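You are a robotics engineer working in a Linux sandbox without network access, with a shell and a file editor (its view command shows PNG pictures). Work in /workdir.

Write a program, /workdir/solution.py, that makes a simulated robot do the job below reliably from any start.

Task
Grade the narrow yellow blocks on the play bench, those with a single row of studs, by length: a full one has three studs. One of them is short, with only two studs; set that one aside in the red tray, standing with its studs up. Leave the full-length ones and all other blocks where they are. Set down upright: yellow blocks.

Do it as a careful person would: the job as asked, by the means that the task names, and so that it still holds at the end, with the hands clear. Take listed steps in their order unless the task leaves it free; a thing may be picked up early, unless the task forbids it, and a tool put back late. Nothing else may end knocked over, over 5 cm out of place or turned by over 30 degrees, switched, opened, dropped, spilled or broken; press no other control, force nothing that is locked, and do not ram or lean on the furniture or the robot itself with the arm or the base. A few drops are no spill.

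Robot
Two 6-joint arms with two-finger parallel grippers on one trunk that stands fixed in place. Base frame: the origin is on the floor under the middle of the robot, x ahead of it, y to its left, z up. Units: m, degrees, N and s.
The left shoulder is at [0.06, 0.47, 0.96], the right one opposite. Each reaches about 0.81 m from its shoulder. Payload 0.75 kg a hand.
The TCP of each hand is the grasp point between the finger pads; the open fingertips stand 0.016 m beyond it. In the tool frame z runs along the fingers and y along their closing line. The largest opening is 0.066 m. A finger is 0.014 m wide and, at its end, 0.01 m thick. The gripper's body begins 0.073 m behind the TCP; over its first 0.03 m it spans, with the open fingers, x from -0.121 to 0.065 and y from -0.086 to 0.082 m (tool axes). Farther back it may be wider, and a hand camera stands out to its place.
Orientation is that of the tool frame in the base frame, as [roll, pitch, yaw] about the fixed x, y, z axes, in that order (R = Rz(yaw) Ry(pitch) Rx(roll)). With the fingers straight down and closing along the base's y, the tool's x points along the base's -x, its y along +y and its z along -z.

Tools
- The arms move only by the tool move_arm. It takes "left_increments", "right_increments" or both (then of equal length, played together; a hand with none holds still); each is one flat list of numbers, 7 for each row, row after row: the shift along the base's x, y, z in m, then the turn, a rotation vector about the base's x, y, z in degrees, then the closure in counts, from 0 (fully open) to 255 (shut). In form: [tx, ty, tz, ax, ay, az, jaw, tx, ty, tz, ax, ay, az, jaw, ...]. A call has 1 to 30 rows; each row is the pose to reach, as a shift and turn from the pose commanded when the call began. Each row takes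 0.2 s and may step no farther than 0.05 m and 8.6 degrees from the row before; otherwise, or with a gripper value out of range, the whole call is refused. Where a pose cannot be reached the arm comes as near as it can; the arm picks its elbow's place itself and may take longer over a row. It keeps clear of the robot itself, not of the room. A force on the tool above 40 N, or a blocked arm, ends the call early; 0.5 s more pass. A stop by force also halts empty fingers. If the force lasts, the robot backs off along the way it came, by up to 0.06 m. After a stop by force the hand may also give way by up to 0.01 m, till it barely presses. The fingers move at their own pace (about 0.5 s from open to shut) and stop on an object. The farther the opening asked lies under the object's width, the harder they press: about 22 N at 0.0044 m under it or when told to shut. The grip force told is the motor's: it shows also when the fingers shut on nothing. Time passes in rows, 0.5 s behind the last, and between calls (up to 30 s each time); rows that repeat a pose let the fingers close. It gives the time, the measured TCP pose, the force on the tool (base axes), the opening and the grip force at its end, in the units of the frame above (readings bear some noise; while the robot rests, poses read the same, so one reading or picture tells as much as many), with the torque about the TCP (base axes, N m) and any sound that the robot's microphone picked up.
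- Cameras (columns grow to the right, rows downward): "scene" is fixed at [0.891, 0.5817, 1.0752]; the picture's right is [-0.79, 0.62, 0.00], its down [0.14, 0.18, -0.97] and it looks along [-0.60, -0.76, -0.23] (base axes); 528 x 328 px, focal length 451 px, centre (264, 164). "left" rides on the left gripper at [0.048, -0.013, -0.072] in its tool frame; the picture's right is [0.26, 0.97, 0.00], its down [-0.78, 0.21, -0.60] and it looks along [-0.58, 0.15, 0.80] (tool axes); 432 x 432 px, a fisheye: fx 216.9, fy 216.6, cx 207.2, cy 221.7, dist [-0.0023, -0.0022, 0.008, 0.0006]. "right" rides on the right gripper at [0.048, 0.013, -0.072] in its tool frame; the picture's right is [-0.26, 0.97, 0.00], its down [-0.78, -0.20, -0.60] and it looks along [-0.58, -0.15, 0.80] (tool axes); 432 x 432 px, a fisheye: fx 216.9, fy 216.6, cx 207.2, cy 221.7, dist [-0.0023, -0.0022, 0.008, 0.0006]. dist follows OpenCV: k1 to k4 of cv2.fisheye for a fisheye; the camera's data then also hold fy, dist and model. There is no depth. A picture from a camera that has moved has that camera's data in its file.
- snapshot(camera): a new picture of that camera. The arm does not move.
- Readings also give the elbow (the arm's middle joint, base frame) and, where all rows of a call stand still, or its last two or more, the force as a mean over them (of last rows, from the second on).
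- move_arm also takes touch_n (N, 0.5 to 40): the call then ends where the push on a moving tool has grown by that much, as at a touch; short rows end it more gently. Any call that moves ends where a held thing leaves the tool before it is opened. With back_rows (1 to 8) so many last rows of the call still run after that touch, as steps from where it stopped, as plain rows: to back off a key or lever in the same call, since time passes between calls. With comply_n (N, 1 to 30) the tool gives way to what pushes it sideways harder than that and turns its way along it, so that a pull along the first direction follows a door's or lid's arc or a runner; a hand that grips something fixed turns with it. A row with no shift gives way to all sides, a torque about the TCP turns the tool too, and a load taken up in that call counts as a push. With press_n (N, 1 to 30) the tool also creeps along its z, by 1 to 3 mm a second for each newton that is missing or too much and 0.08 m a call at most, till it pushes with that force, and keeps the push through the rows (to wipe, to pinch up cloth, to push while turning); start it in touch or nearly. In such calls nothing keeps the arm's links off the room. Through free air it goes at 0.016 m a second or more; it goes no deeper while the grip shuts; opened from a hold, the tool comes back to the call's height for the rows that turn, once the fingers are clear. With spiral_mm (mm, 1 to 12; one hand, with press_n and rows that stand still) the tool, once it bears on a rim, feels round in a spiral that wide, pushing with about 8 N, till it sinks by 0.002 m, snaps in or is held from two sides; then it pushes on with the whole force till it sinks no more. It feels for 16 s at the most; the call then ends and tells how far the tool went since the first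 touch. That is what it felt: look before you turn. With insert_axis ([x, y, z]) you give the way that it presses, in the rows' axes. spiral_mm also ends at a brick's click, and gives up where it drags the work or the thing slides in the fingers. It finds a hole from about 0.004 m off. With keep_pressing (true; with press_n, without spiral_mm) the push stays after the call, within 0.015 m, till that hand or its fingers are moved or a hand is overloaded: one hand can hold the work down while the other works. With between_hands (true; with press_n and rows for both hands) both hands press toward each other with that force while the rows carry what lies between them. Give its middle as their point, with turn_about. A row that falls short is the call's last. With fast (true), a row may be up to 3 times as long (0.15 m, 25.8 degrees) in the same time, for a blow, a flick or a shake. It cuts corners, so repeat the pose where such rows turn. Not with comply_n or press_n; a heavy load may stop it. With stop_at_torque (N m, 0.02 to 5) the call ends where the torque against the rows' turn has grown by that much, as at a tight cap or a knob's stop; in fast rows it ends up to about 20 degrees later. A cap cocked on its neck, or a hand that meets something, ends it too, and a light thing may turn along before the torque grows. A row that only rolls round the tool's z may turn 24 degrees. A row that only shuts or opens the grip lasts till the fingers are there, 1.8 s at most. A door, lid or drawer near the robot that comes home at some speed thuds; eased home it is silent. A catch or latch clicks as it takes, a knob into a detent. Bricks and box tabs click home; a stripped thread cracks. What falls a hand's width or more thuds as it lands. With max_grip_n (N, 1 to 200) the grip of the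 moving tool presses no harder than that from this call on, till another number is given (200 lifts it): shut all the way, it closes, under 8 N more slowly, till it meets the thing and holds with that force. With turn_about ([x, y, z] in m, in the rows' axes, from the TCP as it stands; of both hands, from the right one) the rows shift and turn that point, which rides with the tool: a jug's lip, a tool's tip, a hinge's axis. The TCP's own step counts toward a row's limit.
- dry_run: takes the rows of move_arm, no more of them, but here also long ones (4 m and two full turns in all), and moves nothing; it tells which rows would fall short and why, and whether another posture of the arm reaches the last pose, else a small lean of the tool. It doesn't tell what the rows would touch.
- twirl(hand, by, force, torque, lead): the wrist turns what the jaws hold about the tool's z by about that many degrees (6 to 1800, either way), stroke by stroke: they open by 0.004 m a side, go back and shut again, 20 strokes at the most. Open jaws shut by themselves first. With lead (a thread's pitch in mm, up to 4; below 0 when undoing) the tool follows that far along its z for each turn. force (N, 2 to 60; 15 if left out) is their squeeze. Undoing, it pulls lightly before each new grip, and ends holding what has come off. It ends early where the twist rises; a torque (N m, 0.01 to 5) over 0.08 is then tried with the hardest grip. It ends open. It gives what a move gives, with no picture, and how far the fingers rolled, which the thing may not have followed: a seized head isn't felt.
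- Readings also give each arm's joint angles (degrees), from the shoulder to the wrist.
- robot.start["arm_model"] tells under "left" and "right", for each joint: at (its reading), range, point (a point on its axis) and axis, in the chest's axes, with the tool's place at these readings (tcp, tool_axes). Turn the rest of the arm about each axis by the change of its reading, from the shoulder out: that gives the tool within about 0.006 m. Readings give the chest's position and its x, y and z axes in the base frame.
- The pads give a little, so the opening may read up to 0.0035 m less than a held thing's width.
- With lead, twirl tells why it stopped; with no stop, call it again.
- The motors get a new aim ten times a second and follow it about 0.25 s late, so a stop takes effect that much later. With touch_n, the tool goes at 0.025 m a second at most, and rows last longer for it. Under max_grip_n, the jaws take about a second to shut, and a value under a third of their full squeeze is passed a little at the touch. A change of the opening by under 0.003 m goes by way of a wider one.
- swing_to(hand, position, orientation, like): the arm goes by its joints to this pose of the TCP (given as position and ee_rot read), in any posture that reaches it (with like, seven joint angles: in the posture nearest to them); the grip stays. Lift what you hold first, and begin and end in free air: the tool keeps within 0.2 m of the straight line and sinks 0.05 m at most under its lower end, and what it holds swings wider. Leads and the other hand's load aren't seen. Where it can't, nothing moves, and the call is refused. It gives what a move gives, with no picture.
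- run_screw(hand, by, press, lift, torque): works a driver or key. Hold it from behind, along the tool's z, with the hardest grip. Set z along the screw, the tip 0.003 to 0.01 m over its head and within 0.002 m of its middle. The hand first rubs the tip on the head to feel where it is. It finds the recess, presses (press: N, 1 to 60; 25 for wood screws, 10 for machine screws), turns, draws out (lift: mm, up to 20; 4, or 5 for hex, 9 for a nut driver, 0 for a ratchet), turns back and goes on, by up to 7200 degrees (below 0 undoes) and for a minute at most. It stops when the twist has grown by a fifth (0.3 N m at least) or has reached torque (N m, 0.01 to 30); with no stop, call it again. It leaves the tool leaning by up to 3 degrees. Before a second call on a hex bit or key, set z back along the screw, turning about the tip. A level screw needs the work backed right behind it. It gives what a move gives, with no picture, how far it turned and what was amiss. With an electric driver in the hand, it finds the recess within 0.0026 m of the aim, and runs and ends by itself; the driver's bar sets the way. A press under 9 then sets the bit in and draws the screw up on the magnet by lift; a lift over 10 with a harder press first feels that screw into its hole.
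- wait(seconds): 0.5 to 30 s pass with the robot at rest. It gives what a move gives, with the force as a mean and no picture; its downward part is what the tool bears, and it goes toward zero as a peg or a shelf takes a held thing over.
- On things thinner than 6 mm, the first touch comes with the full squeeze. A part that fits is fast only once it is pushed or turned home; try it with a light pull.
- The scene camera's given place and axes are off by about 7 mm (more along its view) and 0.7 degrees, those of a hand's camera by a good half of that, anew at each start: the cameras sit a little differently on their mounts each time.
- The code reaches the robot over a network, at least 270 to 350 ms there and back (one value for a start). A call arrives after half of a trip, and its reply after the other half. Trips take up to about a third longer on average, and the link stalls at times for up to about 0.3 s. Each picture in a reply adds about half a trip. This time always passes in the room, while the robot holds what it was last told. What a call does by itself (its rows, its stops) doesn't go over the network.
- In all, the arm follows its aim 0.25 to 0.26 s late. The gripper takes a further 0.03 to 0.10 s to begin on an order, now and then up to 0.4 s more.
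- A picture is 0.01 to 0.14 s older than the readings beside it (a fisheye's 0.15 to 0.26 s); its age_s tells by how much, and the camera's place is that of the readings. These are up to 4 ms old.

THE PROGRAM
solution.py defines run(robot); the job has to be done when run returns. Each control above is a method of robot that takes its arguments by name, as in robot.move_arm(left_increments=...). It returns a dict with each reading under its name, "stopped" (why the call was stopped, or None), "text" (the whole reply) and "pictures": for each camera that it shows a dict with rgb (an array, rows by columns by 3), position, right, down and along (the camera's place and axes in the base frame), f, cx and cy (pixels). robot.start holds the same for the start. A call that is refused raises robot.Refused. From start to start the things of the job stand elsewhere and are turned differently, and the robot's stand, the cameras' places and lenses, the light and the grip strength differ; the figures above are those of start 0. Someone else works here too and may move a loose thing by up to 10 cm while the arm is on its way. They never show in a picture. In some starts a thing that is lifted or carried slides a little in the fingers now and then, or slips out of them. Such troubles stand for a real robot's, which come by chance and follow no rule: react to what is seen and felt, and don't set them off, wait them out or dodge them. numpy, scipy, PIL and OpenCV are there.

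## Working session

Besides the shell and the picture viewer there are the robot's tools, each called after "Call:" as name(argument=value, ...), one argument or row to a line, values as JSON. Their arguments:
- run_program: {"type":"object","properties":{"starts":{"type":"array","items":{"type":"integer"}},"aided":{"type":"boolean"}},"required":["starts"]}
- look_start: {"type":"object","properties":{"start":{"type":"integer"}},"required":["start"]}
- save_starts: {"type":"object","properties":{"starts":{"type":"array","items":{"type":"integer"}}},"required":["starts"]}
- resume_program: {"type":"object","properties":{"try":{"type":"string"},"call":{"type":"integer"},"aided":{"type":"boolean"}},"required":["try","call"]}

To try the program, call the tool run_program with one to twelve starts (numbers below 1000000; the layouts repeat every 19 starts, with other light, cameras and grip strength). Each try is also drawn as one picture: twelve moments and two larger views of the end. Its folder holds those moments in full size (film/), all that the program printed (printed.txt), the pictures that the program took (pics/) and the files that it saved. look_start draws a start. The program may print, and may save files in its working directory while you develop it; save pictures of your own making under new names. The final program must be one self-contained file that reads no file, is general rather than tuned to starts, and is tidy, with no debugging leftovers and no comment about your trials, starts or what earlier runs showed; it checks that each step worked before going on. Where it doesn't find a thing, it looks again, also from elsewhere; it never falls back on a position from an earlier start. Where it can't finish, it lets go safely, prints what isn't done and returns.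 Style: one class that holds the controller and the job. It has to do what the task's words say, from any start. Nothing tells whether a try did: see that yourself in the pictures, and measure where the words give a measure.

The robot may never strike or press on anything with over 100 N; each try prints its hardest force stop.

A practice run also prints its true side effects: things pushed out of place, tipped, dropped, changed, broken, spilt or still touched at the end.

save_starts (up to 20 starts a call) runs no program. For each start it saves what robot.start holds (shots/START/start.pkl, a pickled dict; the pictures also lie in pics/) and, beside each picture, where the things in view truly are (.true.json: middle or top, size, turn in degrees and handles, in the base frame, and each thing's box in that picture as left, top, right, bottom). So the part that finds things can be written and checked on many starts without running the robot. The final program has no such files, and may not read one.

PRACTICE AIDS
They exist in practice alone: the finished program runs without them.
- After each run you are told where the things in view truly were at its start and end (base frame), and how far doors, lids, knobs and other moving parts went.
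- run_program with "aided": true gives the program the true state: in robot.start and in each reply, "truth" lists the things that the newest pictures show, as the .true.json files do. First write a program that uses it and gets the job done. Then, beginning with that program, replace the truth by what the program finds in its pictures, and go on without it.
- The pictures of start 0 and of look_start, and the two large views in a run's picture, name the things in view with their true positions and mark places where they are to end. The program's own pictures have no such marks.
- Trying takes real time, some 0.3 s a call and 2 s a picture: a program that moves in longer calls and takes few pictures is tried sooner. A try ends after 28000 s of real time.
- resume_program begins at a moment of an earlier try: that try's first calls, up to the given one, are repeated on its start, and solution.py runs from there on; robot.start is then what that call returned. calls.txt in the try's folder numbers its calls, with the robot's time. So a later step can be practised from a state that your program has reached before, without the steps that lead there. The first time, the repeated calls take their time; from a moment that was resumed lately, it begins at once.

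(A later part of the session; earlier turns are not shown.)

```bash
cd /workdir; sed -n 800,1166p dev/main.py
```

```text
        return bool(self.tray) and beyond_rim(self.tray, *self.block.place[:2]) < -TRAY_WALL

    def look_at(self, place, aside):
        """Look down on a place with the holding or else the nearer hand, turned aside by some degrees."""
        hand = self.hand if self.grasp else min(
            HANDS, key=lambda hand: length(place - SHOULDER[hand]) - 0.06 * (hand == self.hand))
        outward = (place - SHOULDER[hand]) * [1, 1, 0]
        pos = place - unit(outward) * max(length(outward) - 0.59, 0)
        pos[2] = self.bench_z + VIEW_HEIGHT
        rot = turn("z", atan(outward[1], outward[0]) + aside) @ FINGERS_DOWN
        if self.use(hand) and self.travel(hand, pos, rot) and not self.holds():
            self.set_jaws(hand, OPENING)
        return self.look()

    def search(self, thing):
        """Look for 'block' or 'tray': where it was, where it seems to be, then all over the bench."""
        last = getattr(self, thing)
        planned = [(130 + 10 * i, np.array([*xy, BENCH_Z])) for i, xy in enumerate(SURVEY)]
        if last:
            planned += [(0, last.place)] + [(110, last.place + [*shift, 0]) for shift in NEARBY]
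        for aside in (0, 50):
            visited = []
            while len(visited) < len(planned) + 6:
                places = [(doubt, place) for doubt, place in planned + self.hints[thing]
                          if all(length((place - other)[:2]) > 0.04 for other in visited)]
                if not places:
                    break
                visited.append(min(places, key=lambda item: item[0])[1])
                if thing in self.look_at(visited[-1], aside):
                    self.hints[thing] = []
                    return True
        self.trouble = f"the {thing} was not found"
        return False

    # ------------------------------------------------------------ planning

    def clearance(self, shape, pos, rot, tips):
        """For each pose of a shape, its least distance from the things about.

        So many of its first points as tips says may come near the bench.
        """
        poses, rot = pos.reshape(-1, 3), np.broadcast_to(rot, pos.shape + (3,)).reshape(-1, 3, 3)
        gaps = np.empty(len(poses))
        for first in range(0, len(poses), 150):
            part = slice(first, first + 150)
            x, y, z = np.swapaxes(rot[part], 0, 1) @ shape.T + poses[part].T[..., None]
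            cell = tuple(np.clip((along - low) / CELL + 0.5, 0, count - 1).astype(int)
                         for along, low, count in zip((x, y), WORK_AREA[0], self.spacing.shape))
            height = z - self.bench_z
            wall = np.abs(beyond_rim(self.tray, x, y) + TRAY_WALL / 2) - TRAY_WALL / 2
            gaps[part] = np.min([gap.min(-1, initial=1.0) for gap in (
                past_corner(self.spacing[cell], height - CLUTTER_HEIGHT), past_corner(wall, height - TRAY_HEIGHT),
                past_corner(x - PLATFORM_X, z - PLATFORM_Z), height[:, tips:])], axis=0)
        return gaps.reshape(pos.shape[:-1])

    def block_clearance(self, pos, rot):
        return self.clearance(BLOCK_BOX, pos, rot, len(BLOCK_BOX))

    def hand_clearance(self, pos, rot, width):
        return self.clearance(hand_shape(min(width + 0.01, OPENING)), pos, rot, TIP_POINTS)

    @staticmethod
    def crowding(gap):
        return 2 * (0.024 / np.clip(gap, 0.004, 0.024) - 1) ** 2 + 16000 * np.maximum(0.004 - gap, 0)

    def handling_cost(self, hand, pos, rot, grasps):
        """For each block pose and each grasp, how awkward it is to have the hand there."""
        costs = np.full((len(pos), len(grasps.pos)), np.inf)
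        level = np.abs(rot[:, 2] @ grasps.rot[:, :, 1].T) < 0.2
        from_above = rot[:, 2] @ grasps.rot[:, :, 2].T < -0.3
        for width in np.unique(grasps.width):
            i, j = np.nonzero(level & from_above & (grasps.width == width))
            if len(i) == 0:
                continue
            tcp = pos[i] + (rot[i] @ grasps.pos[j, :, None])[..., 0]
            tool, slant = self.reachable(hand, tcp, rot[i] @ grasps.rot[j])
            joints = self.joints(hand, tcp, tool)
            strain = np.maximum(np.maximum(JOINT_RANGE[0] - joints, joints - JOINT_RANGE[1]).max(-1), 0)
            cost = (slant / 4) ** 2 + (strain / 2) ** 3 + (acos(-tool[:, 2, 2]) / 40) ** 2
            fair = (slant < 20) & (strain < 8)
            gap = self.hand_clearance(tcp[fair], tool[fair], width)
            costs[i[fair], j[fair]] = cost[fair] + self.crowding(gap)
        return costs

    def stands(self):
        """Poses in which the block may be put down: in the tray, or where the bench is known to be."""
        offsets = grid(np.linspace(-0.03, 0.03, 7), np.linspace(-0.02, 0.02, 5)).reshape(-1, 2)
        goals = self.tray.place + offsets @ self.tray.rot[:, :2].T + TRAY_FLOOR * UP
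        hull = cv2.convexHull(np.float32(self.on_bench) * 1000)
        spots = np.vstack([self.cells[::8, ::8].reshape(-1, 2), self.block.place[:2]])
        inside = np.array([cv2.pointPolygonTest(hull, tuple(xy * 1000), True) for xy in spots]) / 1000
        spots = np.column_stack([spots, np.full(len(spots), self.bench_z)])
        usable = (inside > 0.01) & (beyond_rim(self.tray, *spots.T[:2]) > 0.025)
        groups = [("upright", goals, (length(offsets) / 0.03) ** 2, True)]
        for rest in ["upright"] if self.block.rest == "upright" else RESTS:
            groups.append((rest, spots[usable], np.maximum(2 - inside[usable] / 0.02, 0) ** 2, False))

        poses = []
        for rest, places, costs, final in groups:
            for yaw in headings(rest):
                pos, rot = resting_pose("short", rest, places, yaw)
                gap = self.block_clearance(pos, rot)
                for twin in (rot, rot @ turn("z", 180)):
                    poses += [(p, twin, cost, final, rest) for p, cost in zip(pos, costs + self.crowding(gap))
                              if cost < WORST_COST]
        return records(poses, "pos", "rot", "cost", "final", "rest")

    def plan(self):
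        """The stands, each with the least cost of finishing the job by way of it."""
        stands = self.stands()
        handling = np.array([self.handling_cost(hand, stands.pos, stands.rot, FIRM) for hand in HANDS])
        stands.total = np.where(stands.final, stands.cost, np.inf)
        for _ in range(5):
            onward = (handling + stands.total[:, None]).min(1) + FIRM.cost
            regrasp = REGRASP_COST + (handling + onward[:, None]).min((0, 2))
            stands.total = stands.cost + np.where(stands.final, 0, regrasp)
        return stands

    def change(self, last, hand, pos, rot):
        """A small cost for turning the hand far, or a larger one for giving up the last target."""
        if last is None:
            return angle_between(rot, self.pose(hand)[1]) / 300
        return last.firmness * (3 * (hand != last.hand) + np.minimum(angle_between(rot, last.rot) / 15, 2)
                                + np.minimum(length(pos - last.pos) / 0.02, 1))

    def repetition(self, pos, rot):
        """A cost for tool poses like those that have led nowhere."""
        return sum(15 * ((length(pos - miss.pos) < 0.015) & (rot[..., 1] @ miss.rot[:, 1] > 0.9))
                   for miss in self.misses)

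    def choose_grasp(self, last):
        """Hand and tool pose with which to take the block from where it is; None if there is none."""
        stands, block = self.plan(), self.block
        pos, rot = placed(GRASPS.pos, block.pos, block.rot), block.rot @ GRASPS.rot
        targets = []
        for hand in HANDS:
            costs = (self.handling_cost(hand, block.pos[None], block.rot[None], GRASPS)[0]
                     + self.change(last, hand, pos, rot) + self.repetition(pos, rot) + GRASPS.cost)
            likely = np.argsort(costs)[:24]
            onward = self.handling_cost(hand, stands.pos, stands.rot, select(GRASPS, likely))
            targets += zip(costs[likely] + (onward + stands.total[:, None]).min(0), [hand] * len(likely), likely)
        cost, hand, g = min(targets)
        if cost > WORST_COST:
            return None
        return SimpleNamespace(hand=hand, pos=pos[g], rot=self.reachable(hand, pos[g], rot[g])[0],
                               grasp=select(GRASPS, g), needs="block", cost=cost)

    def choose_stand(self, last):
        """Where the tool is to be when it lets go of the block; None if it can do so nowhere."""
        stands, hand = self.plan(), self.hand
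        pos, rot = stands.pos + stands.rot @ self.grasp.pos, stands.rot @ self.grasp.rot
        costs = (self.handling_cost(hand, stands.pos, stands.rot, select(self.grasp, None))[:, 0]
                 + self.change(last, hand, pos, rot) + self.repetition(pos, rot) + stands.total)
        s = np.argmin(costs)
        if costs[s] > WORST_COST:
            return None
        return SimpleNamespace(hand=hand, pos=pos[s], rot=self.reachable(hand, pos[s], rot[s])[0],
                               rest=stands.rest[s], needs="tray" if stands.final[s] else None, cost=costs[s])

    def choose_way_out(self, target):
        """A short shift over the bench that takes the block to where it can be gripped firmly, or None."""
        block, grasp = self.block, select(target.grasp, None)
        shifts = np.vstack([turn("z", np.arange(0, 360, 15))[..., 0] * far for far in (0.02, 0.03, 0.045, 0.06)])
        way = shifts[:, None] * np.linspace(0, 1, 9)[:, None] + WAY_OUT_LIFT * UP
        gaps = np.minimum(self.block_clearance(block.pos + way, block.rot),
                          self.hand_clearance(target.pos + way, target.rot, target.grasp.width))
        pos, rot = block.pos + shifts, np.tile(block.rot, (len(shifts), 1, 1))
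        costs = (np.min([self.handling_cost(hand, pos, rot, FIRM) for hand in HANDS], axis=(0, 2))
                 + self.handling_cost(self.hand, pos, rot, grasp)[:, 0] + length(shifts) / 0.03)
        safe = (gaps.min(1) > min(gaps[0, 0] - 0.001, 0.008)) & (shifts[:, 0] > min(
            np.min(self.on_bench, axis=0)[0] + 0.04 - block.place[0], -0.001))
        costs = np.where(safe, costs - 100 * gaps[:, 1:4].mean(1), np.inf)
        return shifts[costs.argmin()] if costs.min() < 12 else None

    # ------------------------------------------------------------ handling

    def room_to_open(self, pos, rot, width):
        """An opening that shares the room between the block and whatever stands next to it."""
        return min(width + 0.01 + max(self.hand_clearance(pos, rot, width) - 0.003, 0), OPENING)

    def check_hold(self):
        """Note if the block has left the fingers; it is then expected below them."""
        self.block.place = np.append(self.pose(self.hand)[0][:2], self.bench_z)
        if self.readings[self.hand + "_gripper_width"] < 0.015:
            self.grasp, self.fallen, self.trouble = None, True, "the block slipped out of the fingers"

    def holds(self):
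        return self.grasp is not None

    def close_in(self, choose, standoff, height):
        """Bring the hand to height over a target, which is chosen anew, and more firmly, after every look.

        A new target is first looked at from standoff back along the fingers.
        """
        target, close, carrying = None, False, self.holds()
        for _ in range(10):
            last, target = target, choose(target)
            if target is None:
                self.trouble = "no safe way to take the block on was found"
                return None
            target.firmness = min(3 * last.firmness, 27) if last else 2
            steady = (last is not None and last.hand == target.hand and length(last.pos - target.pos) < 0.03
                      and angle_between(last.rot, target.rot) < 16)
            pos, rot = self.pose(target.hand)
            if steady and close and length((pos - target.pos)[:2]) < 0.008 and angle_between(rot, target.rot) < 8:
                return target
            close = steady and self.move(target.hand, target.pos + height * UP, target.rot)
            if not steady and self.use(target.hand):
                self.travel(target.hand, target.pos - standoff * target.rot[:, 2], target.rot)
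            if self.holds() == carrying and not self.keep_up(target):
                self.misses.append(target)
                if not self.search(target.needs):
                    return None
                target = None
            if self.holds() != carrying:
                return None
        self.trouble = "the hand could not be brought into place"
        return None

    def keep_up(self, target):
        """Look, and shift a target along with the thing it belongs to; False if that is gone or has been moved."""
        before = target.needs and getattr(self, target.needs)
        seen = self.look()
        if not before:
            return True
        drift = getattr(self, target.needs).place - before.place
        target.pos = target.pos + drift
        return target.needs in seen and length(drift[:2]) < 0.03

    def sink(self, pos, rot, stride):
        """Go down to a pose in strides; False, with the load taken off again, if something bears the hand.

        A held block is not steered on the way, since sideways corrections would feel like touches.
        """
        hand, shortfall, carrying = self.hand, 0.0, self.holds()
        for _ in range(30):
            here, facing = self.pose(hand)
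            if here[2] < pos[2] + 0.002 or self.holds() != carrying:
                return True
            goal = np.append((here if carrying else pos)[:2], max(here[2] - stride, pos[2]))
            self.follow(hand, *self.line(hand, goal, facing if carrying else rot), GENTLE)
            shortfall = max(shortfall + self.pose(hand)[0][2] - goal[2] - 0.001, 0)
            if shortfall > 0.002 + stride:
                self.send(hand, np.array([[0, 0, shortfall, 0, 0, 0]]))
                break
        return False

    def reach_round(self, target):
        """Lower the open fingers round the block, trying a little to either side if they are held off."""
        for aside in (0.0, 0.003, -0.003):
            goal = target.pos + aside * target.rot[:, 1]
            if aside:
                self.move(target.hand, self.pose(target.hand)[0] + 0.015 * UP, target.rot)
            if self.sink(goal, target.rot, 0.008) or self.pose(target.hand)[0][2] < goal[2] + 0.005:
                return True
        return False

    def grip(self, target):
        """Close the fingers on the block; True if they then hold something of the right width."""
        hand, opening = target.hand, self.room_to_open(target.pos, target.rot, target.grasp.width)
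        self.set_jaws(hand, opening)
        self.trouble, self.untouched = "the fingers did not close on the block", False
        if self.reach_round(target) and -0.0045 < self.set_jaws(hand, 0.0) - target.grasp.width < 0.003:
            self.grasp, self.taken_from = target.grasp, target
        else:
            self.set_jaws(hand, opening)
            self.misses.append(target)
        return self.holds()

    def draw_out(self, shift):
        """Shift the gripped block just clear of the bench, and leave it there."""
        pos, rot = self.pose(self.hand)
        for step in (WAY_OUT_LIFT * UP, WAY_OUT_LIFT * UP + shift):
            if self.holds():
                self.move(self.hand, pos + step, rot)
        if self.holds() and not self.sink(pos + shift - 0.02 * UP, rot, 0.004) and self.holds():
            self.let_go()

    def lower(self, target):
        """Lower the block till something bears it; False unless that is near the expected height."""
        self.trouble = "the block did not come to rest where it should"
        return (self.move(self.hand, target.pos + 0.026 * UP, target.rot)
                and not self.sink(target.pos - 0.034 * UP, target.rot, 0.004) and self.holds())

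    def let_go(self):
        width, self.grasp, self.fallen = self.grasp.width, None, False
        self.set_jaws(self.hand, self.room_to_open(*self.pose(self.hand), width))
        self.rise(self.hand)

    def put_down(self):
        """Carry the block to its next stand and leave it there."""
        for _ in range(3):
            target = self.holds() and self.close_in(self.choose_stand, 0.14, 0.08)
            if not target:
                return
            if self.lower(target):
                self.block.rest = target.rest
                self.let_go()
                return
            self.rise(self.hand)

    def move_on(self, target):
        """Take the block to its next stand; by a weak hold only as far as it takes to get a firm one."""
        shift = self.choose_way_out(target) if target.grasp.cost > 3 else None
        if not self.grip(target):
            return
        if shift is None:
            self.rise(self.hand)
            self.put_down()
        else:
            self.draw_out(shift)
        self.put_back()

    def put_back(self):
        """Leave a block that cannot be taken on where it was picked up."""
        if self.holds():
            self.travel(self.hand, self.taken_from.pos, self.taken_from.rot)
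            self.lower(self.taken_from)
        if self.holds():
            self.let_go()

    # ------------------------------------------------------------ the whole

    def glance_round(self):
        """Take from the first pictures where the tray is and where the short block may be."""
        pictures = self.robot.start["pictures"]
        view = make_view(pictures["scene"], np.array(pictures["scene"]["position"]), np.zeros(3))
        self.spot_tray(view, 0.7)
        for fit in self.yellow_fits(view, 0.7):
            self.add_hint(fit)
        for hand in HANDS:
            self.study(hand, pictures[hand])

    def finished(self):
        return self.untouched and not self.fallen and self.block.rest == "upright" and self.in_tray()

    def work(self):
        """Move the block on till it is seen upright in the tray; False if that cannot be done."""
        self.glance_round()
        if not (self.tray or self.search("tray")):
            return False
        for _ in range(MOST_ROUNDS):
            if not self.search("block"):
                return False
            target = not self.finished() and self.close_in(self.choose_grasp, 0.1, 0.055)
            if self.finished():
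                return True
            if target:
                self.move_on(target)
        return False

    def run(self):
        try:
            done = self.work()
        except (TimeoutError, self.robot.Refused) as error:
            done, self.trouble = False, str(error)
        self.put_back()
        for hand in HANDS:
            self.park(hand)
        if done:
            print("Done: the short yellow block stands upright in the red tray.")
        else:
            print(f"Not done: the short yellow block does not stand in the red tray; {self.trouble}.")


def run(robot):
    BlockGrader(robot).run()
```

```bash
cd /workdir; cat dev/hook.py; cat dev/stage_hook.py; cat dev/sum.sh; cat dev/ed.py; ls runs | tail -30
```

```text
# ======== development hook
import pickle, time, traceback, copy
_LOG=[]; _OUT=[]
def _p(*a): _OUT.append(' '.join(str(x) for x in a))
def _mm(v): return '['+' '.join('%.0f'%(1000*x) for x in v)+']'
def _dg(v): return '['+' '.join('%.1f'%x for x in v)+']'
class _Rec:
    def __init__(s,r): s.r=r; s.start=r.start; s.Refused=r.Refused; s.truth=r.start.get('truth'); s.n=0
    def move_arm(s,**k):
        o=s.r.move_arm(**k); s.n+=1
        h=[x for x in k if x.endswith('_increments')][0][:-11]
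        _p('   #%d mv %s rows %d t=%.1f'%(s.n,h[0],len(k[h+'_increments'])//7,o['clock']),_mm(o[h+'_position']),'cmd',_mm(k[h+'_increments'][-7:-4]),'F',_dg(o[h+'_wrist_force']),'w %.4f'%o[h+'_gripper_width'],('STOPPED '+o['stopped']) if o['stopped'] else '',
           ' '.join(l for l in o['text'].split('\n') if not l.startswith(('left_','right_','clock','chest','left joints','right joints')))[:300])
        return o
    def snapshot(s,**k):
        o=s.r.snapshot(**k); s.n+=1; s.truth=o.get('truth'); return o
def _state(j): return copy.deepcopy({k:v for k,v in vars(j).items() if k not in ('robot','readings','cells','work','glance_round')})|{'readings':{k:v for k,v in j.readings.items() if k not in('pictures','truth')}}
def _wrap(name,show):
    f=getattr(BlockGrader,name)
    def g(j,*a,**k):
        if name=='study': _LOG.append((j.robot.n,a[0],a[1],_state(j),j.robot.truth))
        t=time.process_time(); o=f(j,*a,**k); s=show(j,a,o)
        if s is not None: _p(name,s,'(%.1fs)'%(time.process_time()-t) if time.process_time()-t>1.5 else '')
        return o
    setattr(BlockGrader,name,g)
def _tr(j,name):
    for t in j.robot.truth or []:
        if t['name']==name: return t
def _fit(j,f,name):
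    if f is None: return 'none'
    s='%s %s yaw %.0f c%.0f o%.2f f%.2f b%.2f s%.0f lean%s'%(f.rest,_mm(f.place),f.yaw%180,f.cost,f.overlap,f.filled,f.backed,f.size,_dg(f.lean[:2]))
    t=_tr(j,name)
    if t: s+=' ERR'+_mm(f.place[:2]-(t.get('centre') or t['top'])[:2])+' %.0f tilt %s'%((f.yaw-t['yaw']+90)%180-90,t.get('tilt'))
    return s
def _tg(j,a,t):
    if t is None: return 'none'
    return ' '.join('%s=%s'%(k,v if k!='cost' else round(v,1)) for k,v in vars(t).items() if k not in('pos','rot','grasp'))+(_mm(t.grasp.pos) if hasattr(t,'grasp') else '')+' '+_mm(t.pos)+' tilt %.0f roll %.0f yaw %.0f gap %.0f'%(np.degrees(np.arcsin(-t.rot[2,0])),np.degrees(np.arcsin(t.rot[2,1])),atan(-t.rot[0,1],t.rot[1,1]),1000*j.hand_clearance(t.pos,t.rot,PITCH))
_wrap('spot_tray',lambda j,a,o:o and _fit(j,o,'tray red'))
_wrap('spot_block',lambda j,a,o:_fit(j,o,'two-stud block'))
for _n in ('unmoved_block','moved_block'): _wrap(_n,lambda j,a,o:'used' if o else None)
_wrap('add_hint',lambda j,a,o:_fit(j,a[0],'two-stud block'))
_wrap('study',lambda j,a,o:'#%d %s lean %s bench %.3f mount %s %.0f'%(j.robot.n,a[0],_dg(j.lean[a[0]][:2]),j.bench_z,_mm(j.mount[a[0]].shift),j.mount[a[0]].cost))
_wrap('choose_grasp',_tg); _wrap('choose_stand',_tg)
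for _n in ('grip','lower','search','reach_round','choose_way_out'): _wrap(_n,lambda j,a,o:'== %s'%o)
for _n in ('move','travel'): _wrap(_n,lambda j,a,o:None if o else 'FAILED to '+_mm(a[1]))
def run(robot):
    j=BlockGrader(_Rec(robot))
    try:
        if '_before' in globals(): _before(j)
        j.run()
    except Exception: _p(traceback.format_exc()); print(traceback.format_exc()[-600:])
    open('trace.txt','w').write('\n'.join(_OUT)+'\n'); pickle.dump(_LOG,open('log.pkl','wb'))
    print('calls',j.robot.n,'looks',j.looks,'clock',j.readings['clock'],'picks',[l[8:13].strip() for l in _OUT if l.startswith('grip')],'lowers',[l[9:14].strip() for l in _OUT if l.startswith('lower')],'stops',sum('STOPPED' in l for l in _OUT))

def _true(robot,name,near=None):
    c=[t for t in robot.truth if t['name']==name]
    if near is not None: c.sort(key=lambda t:length(np.array((t.get('centre') or t['top'])[:2])-near[:2]))
    return c[0] if c else None
def _xy(t): return np.array([*(t.get('centre') or t['top'])[:2],BENCH_Z])
def _box(t,half):
    g=np.array([(x,y,0) for x in np.linspace(-1,1,21) for y in (-1,1)]+[(x,y,0) for y in np.linspace(-1,1,21) for x in (-1,1)])*[*half,0]
    return _xy(t)+g@turn('z',t['yaw']).T
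def _restart(j):
    for h in HANDS: j.park(h); j.set_jaws(h,OPENING)
    pics={c:j.robot.snapshot(camera=c)['pictures'][c] for c in ('left','right','scene')}
    j.robot.start={**j.readings,'pictures':pics}; lead=j.lead
    j.__init__(j.robot); j.lead=lead; _p('RESTART')
def _before(j):
    global GRASPS
    r=j.robot; tray=_true(r,'tray red'); blk=_true(r,'two-stud block',np.array([.4,-.1,0])); yel=_true(r,'three-stud block',np.array([.4,-.25,0]))
    rng=np.random.default_rng(int(1e3*abs(_xy(blk)[:2]).sum())+SEED)
    kind=rng.choice(KINDS); rest='upright'
    keep=GRASPS
    if kind in('wall','neighbour'):
        other,half=(tray,TRAY_HALF) if kind=='wall' else (yel,np.array([.0495,.0165]))
        R=turn('z',other['yaw']); want=np.array([.42,-.12,0])-_xy(other)
        ax,sg=max([(a,s) for a in (0,1) for s in (1,-1) if kind=='wall' or a==1],key=lambda q:q[1]*R[:,q[0]]@want)
        g=rng.choice(GAPS); dy=rng.uniform(-8,8)
        place=_xy(other)+sg*R[:,ax]*(half[ax]+.0165+g+.033*abs(np.sin(np.radians(dy))))+R[:,1-ax]*rng.uniform(-.5,.5)*(half[1-ax]-.03)
        yaw=other['yaw']+(90 if ax==0 else 0)+dy
        GRASPS=select(GRASPS,GRASPS.width>.06); GRASPS.cost=GRASPS.cost*0
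    j.glance_round(); j.tray or j.search('tray')
    for _ in range(4):
        j.search('block'); t=j.close_in(j.choose_grasp,.1,.055)
        if t and j.grip(t): j.rise(j.hand); break
    if not j.holds(): print('STAGING FAILED'); GRASPS=keep; return
    if kind in('wall','neighbour'):
        def choose(last):
            c=[]
            for y in (yaw,yaw+180):
                p,ro=resting_pose('short',rest,np.append(place[:2],j.bench_z),y); pos,rot=p+ro@j.grasp.pos,ro@j.grasp.rot
                tool,sl=j.reachable(j.hand,pos,rot); q=j.joints(j.hand,pos,tool)
                c.append((np.maximum(JOINT_RANGE[0]-q,q-JOINT_RANGE[1]).max()+sl,y,pos,tool))
            _,y,pos,tool=min(c)
            return SimpleNamespace(hand=j.hand,pos=pos,rot=tool,needs=None,rest=rest)
        t=j.close_in(choose,.14,.08)
        if t: j.lower(t); j.let_go()
        else: kind='slipped'
    else:
        h=j.hand; pos,rot=j.pose(h)
        where={'dropbench':_xy(blk)+[*rng.uniform(-.03,.03,2),0],'droptray':_xy(tray)+[*rng.uniform(-.05,.05,2),0]}[kind]
        rot=rot@turn('y',rng.uniform(-40,40))@turn('x',rng.uniform(-35,35))
        j.travel(h,where+[0,0,.13],j.reachable(h,where+[0,0,.13],rot)[0]); j.grasp=None; j.fallen=True; j.set_jaws(h,OPENING); j.send(h,np.zeros((4,6)))
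        place=where
    GRASPS=keep
    j.look_at(place,0); b=_true(r,'two-stud block',place); s='STAGED %s'%kind
    if b:
        s+=' block %s yaw %s tilt %s'%(b.get('centre'),b['yaw'],b.get('tilt'))
        if kind in('wall','neighbour'):
            o=_true(r,other['name'],_xy(other)) or other
            s+=' true gap %.0f'%(1000*length(_box(b,[.033,.0165])[:,None]-_box(o,half)[None]).min())
    print(s); _p(s)
    if kind in('wall','neighbour') and RESTART: _restart(j)
    else: j.glance_round=lambda:None; j.looks=0; j.untouched=False
#!/bin/bash
# compact trace
grep -v '^study\|add_hint\|spot_tray' runs/$1/trace.txt | awk '/^choose_/{c=$0; next} /^spot_block/{b=$0; next} /STOPPED|thud/{print; next} /^   #/{m=$0; next} /^grip/{print b; print c; print m; print; next} /^lower/{print c; print m; print; next} /^search/{print b; print; next} /used|reach_round/{next} {print}' | cut -c1-170
class Ed:
    def __init__(s,f='/workdir/dev/main.py'): s.f=f; s.s=open(f).read()
    def between(s,a,b,new):
        assert s.s.count(a)==1,(a,s.s.count(a))
        i=s.s.index(a); j=s.s.index(b,i); s.s=s.s[:i]+new+s.s[j:]
    def rep(s,a,b):
        assert s.s.count(a)==1,(a,s.s.count(a)); s.s=s.s.replace(a,b)
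    def save(s): open(s.f,'w').write(s.s)
015_start8
016_start3
017_start1
017_start14
017_start4
017_start6
017_start8
017_start9
018_start1007
018_start1008
018_start1009
018_start1010
018_start1011
018_start1012
018_start1013
018_start1014
018_start1015
018_start1016
019_start1017
019_start1018
019_start1019
019_start1020
019_start1021
019_start1022
019_start1023
019_start1024
019_start1025
019_start1026
019_start1037
019_start1056
```

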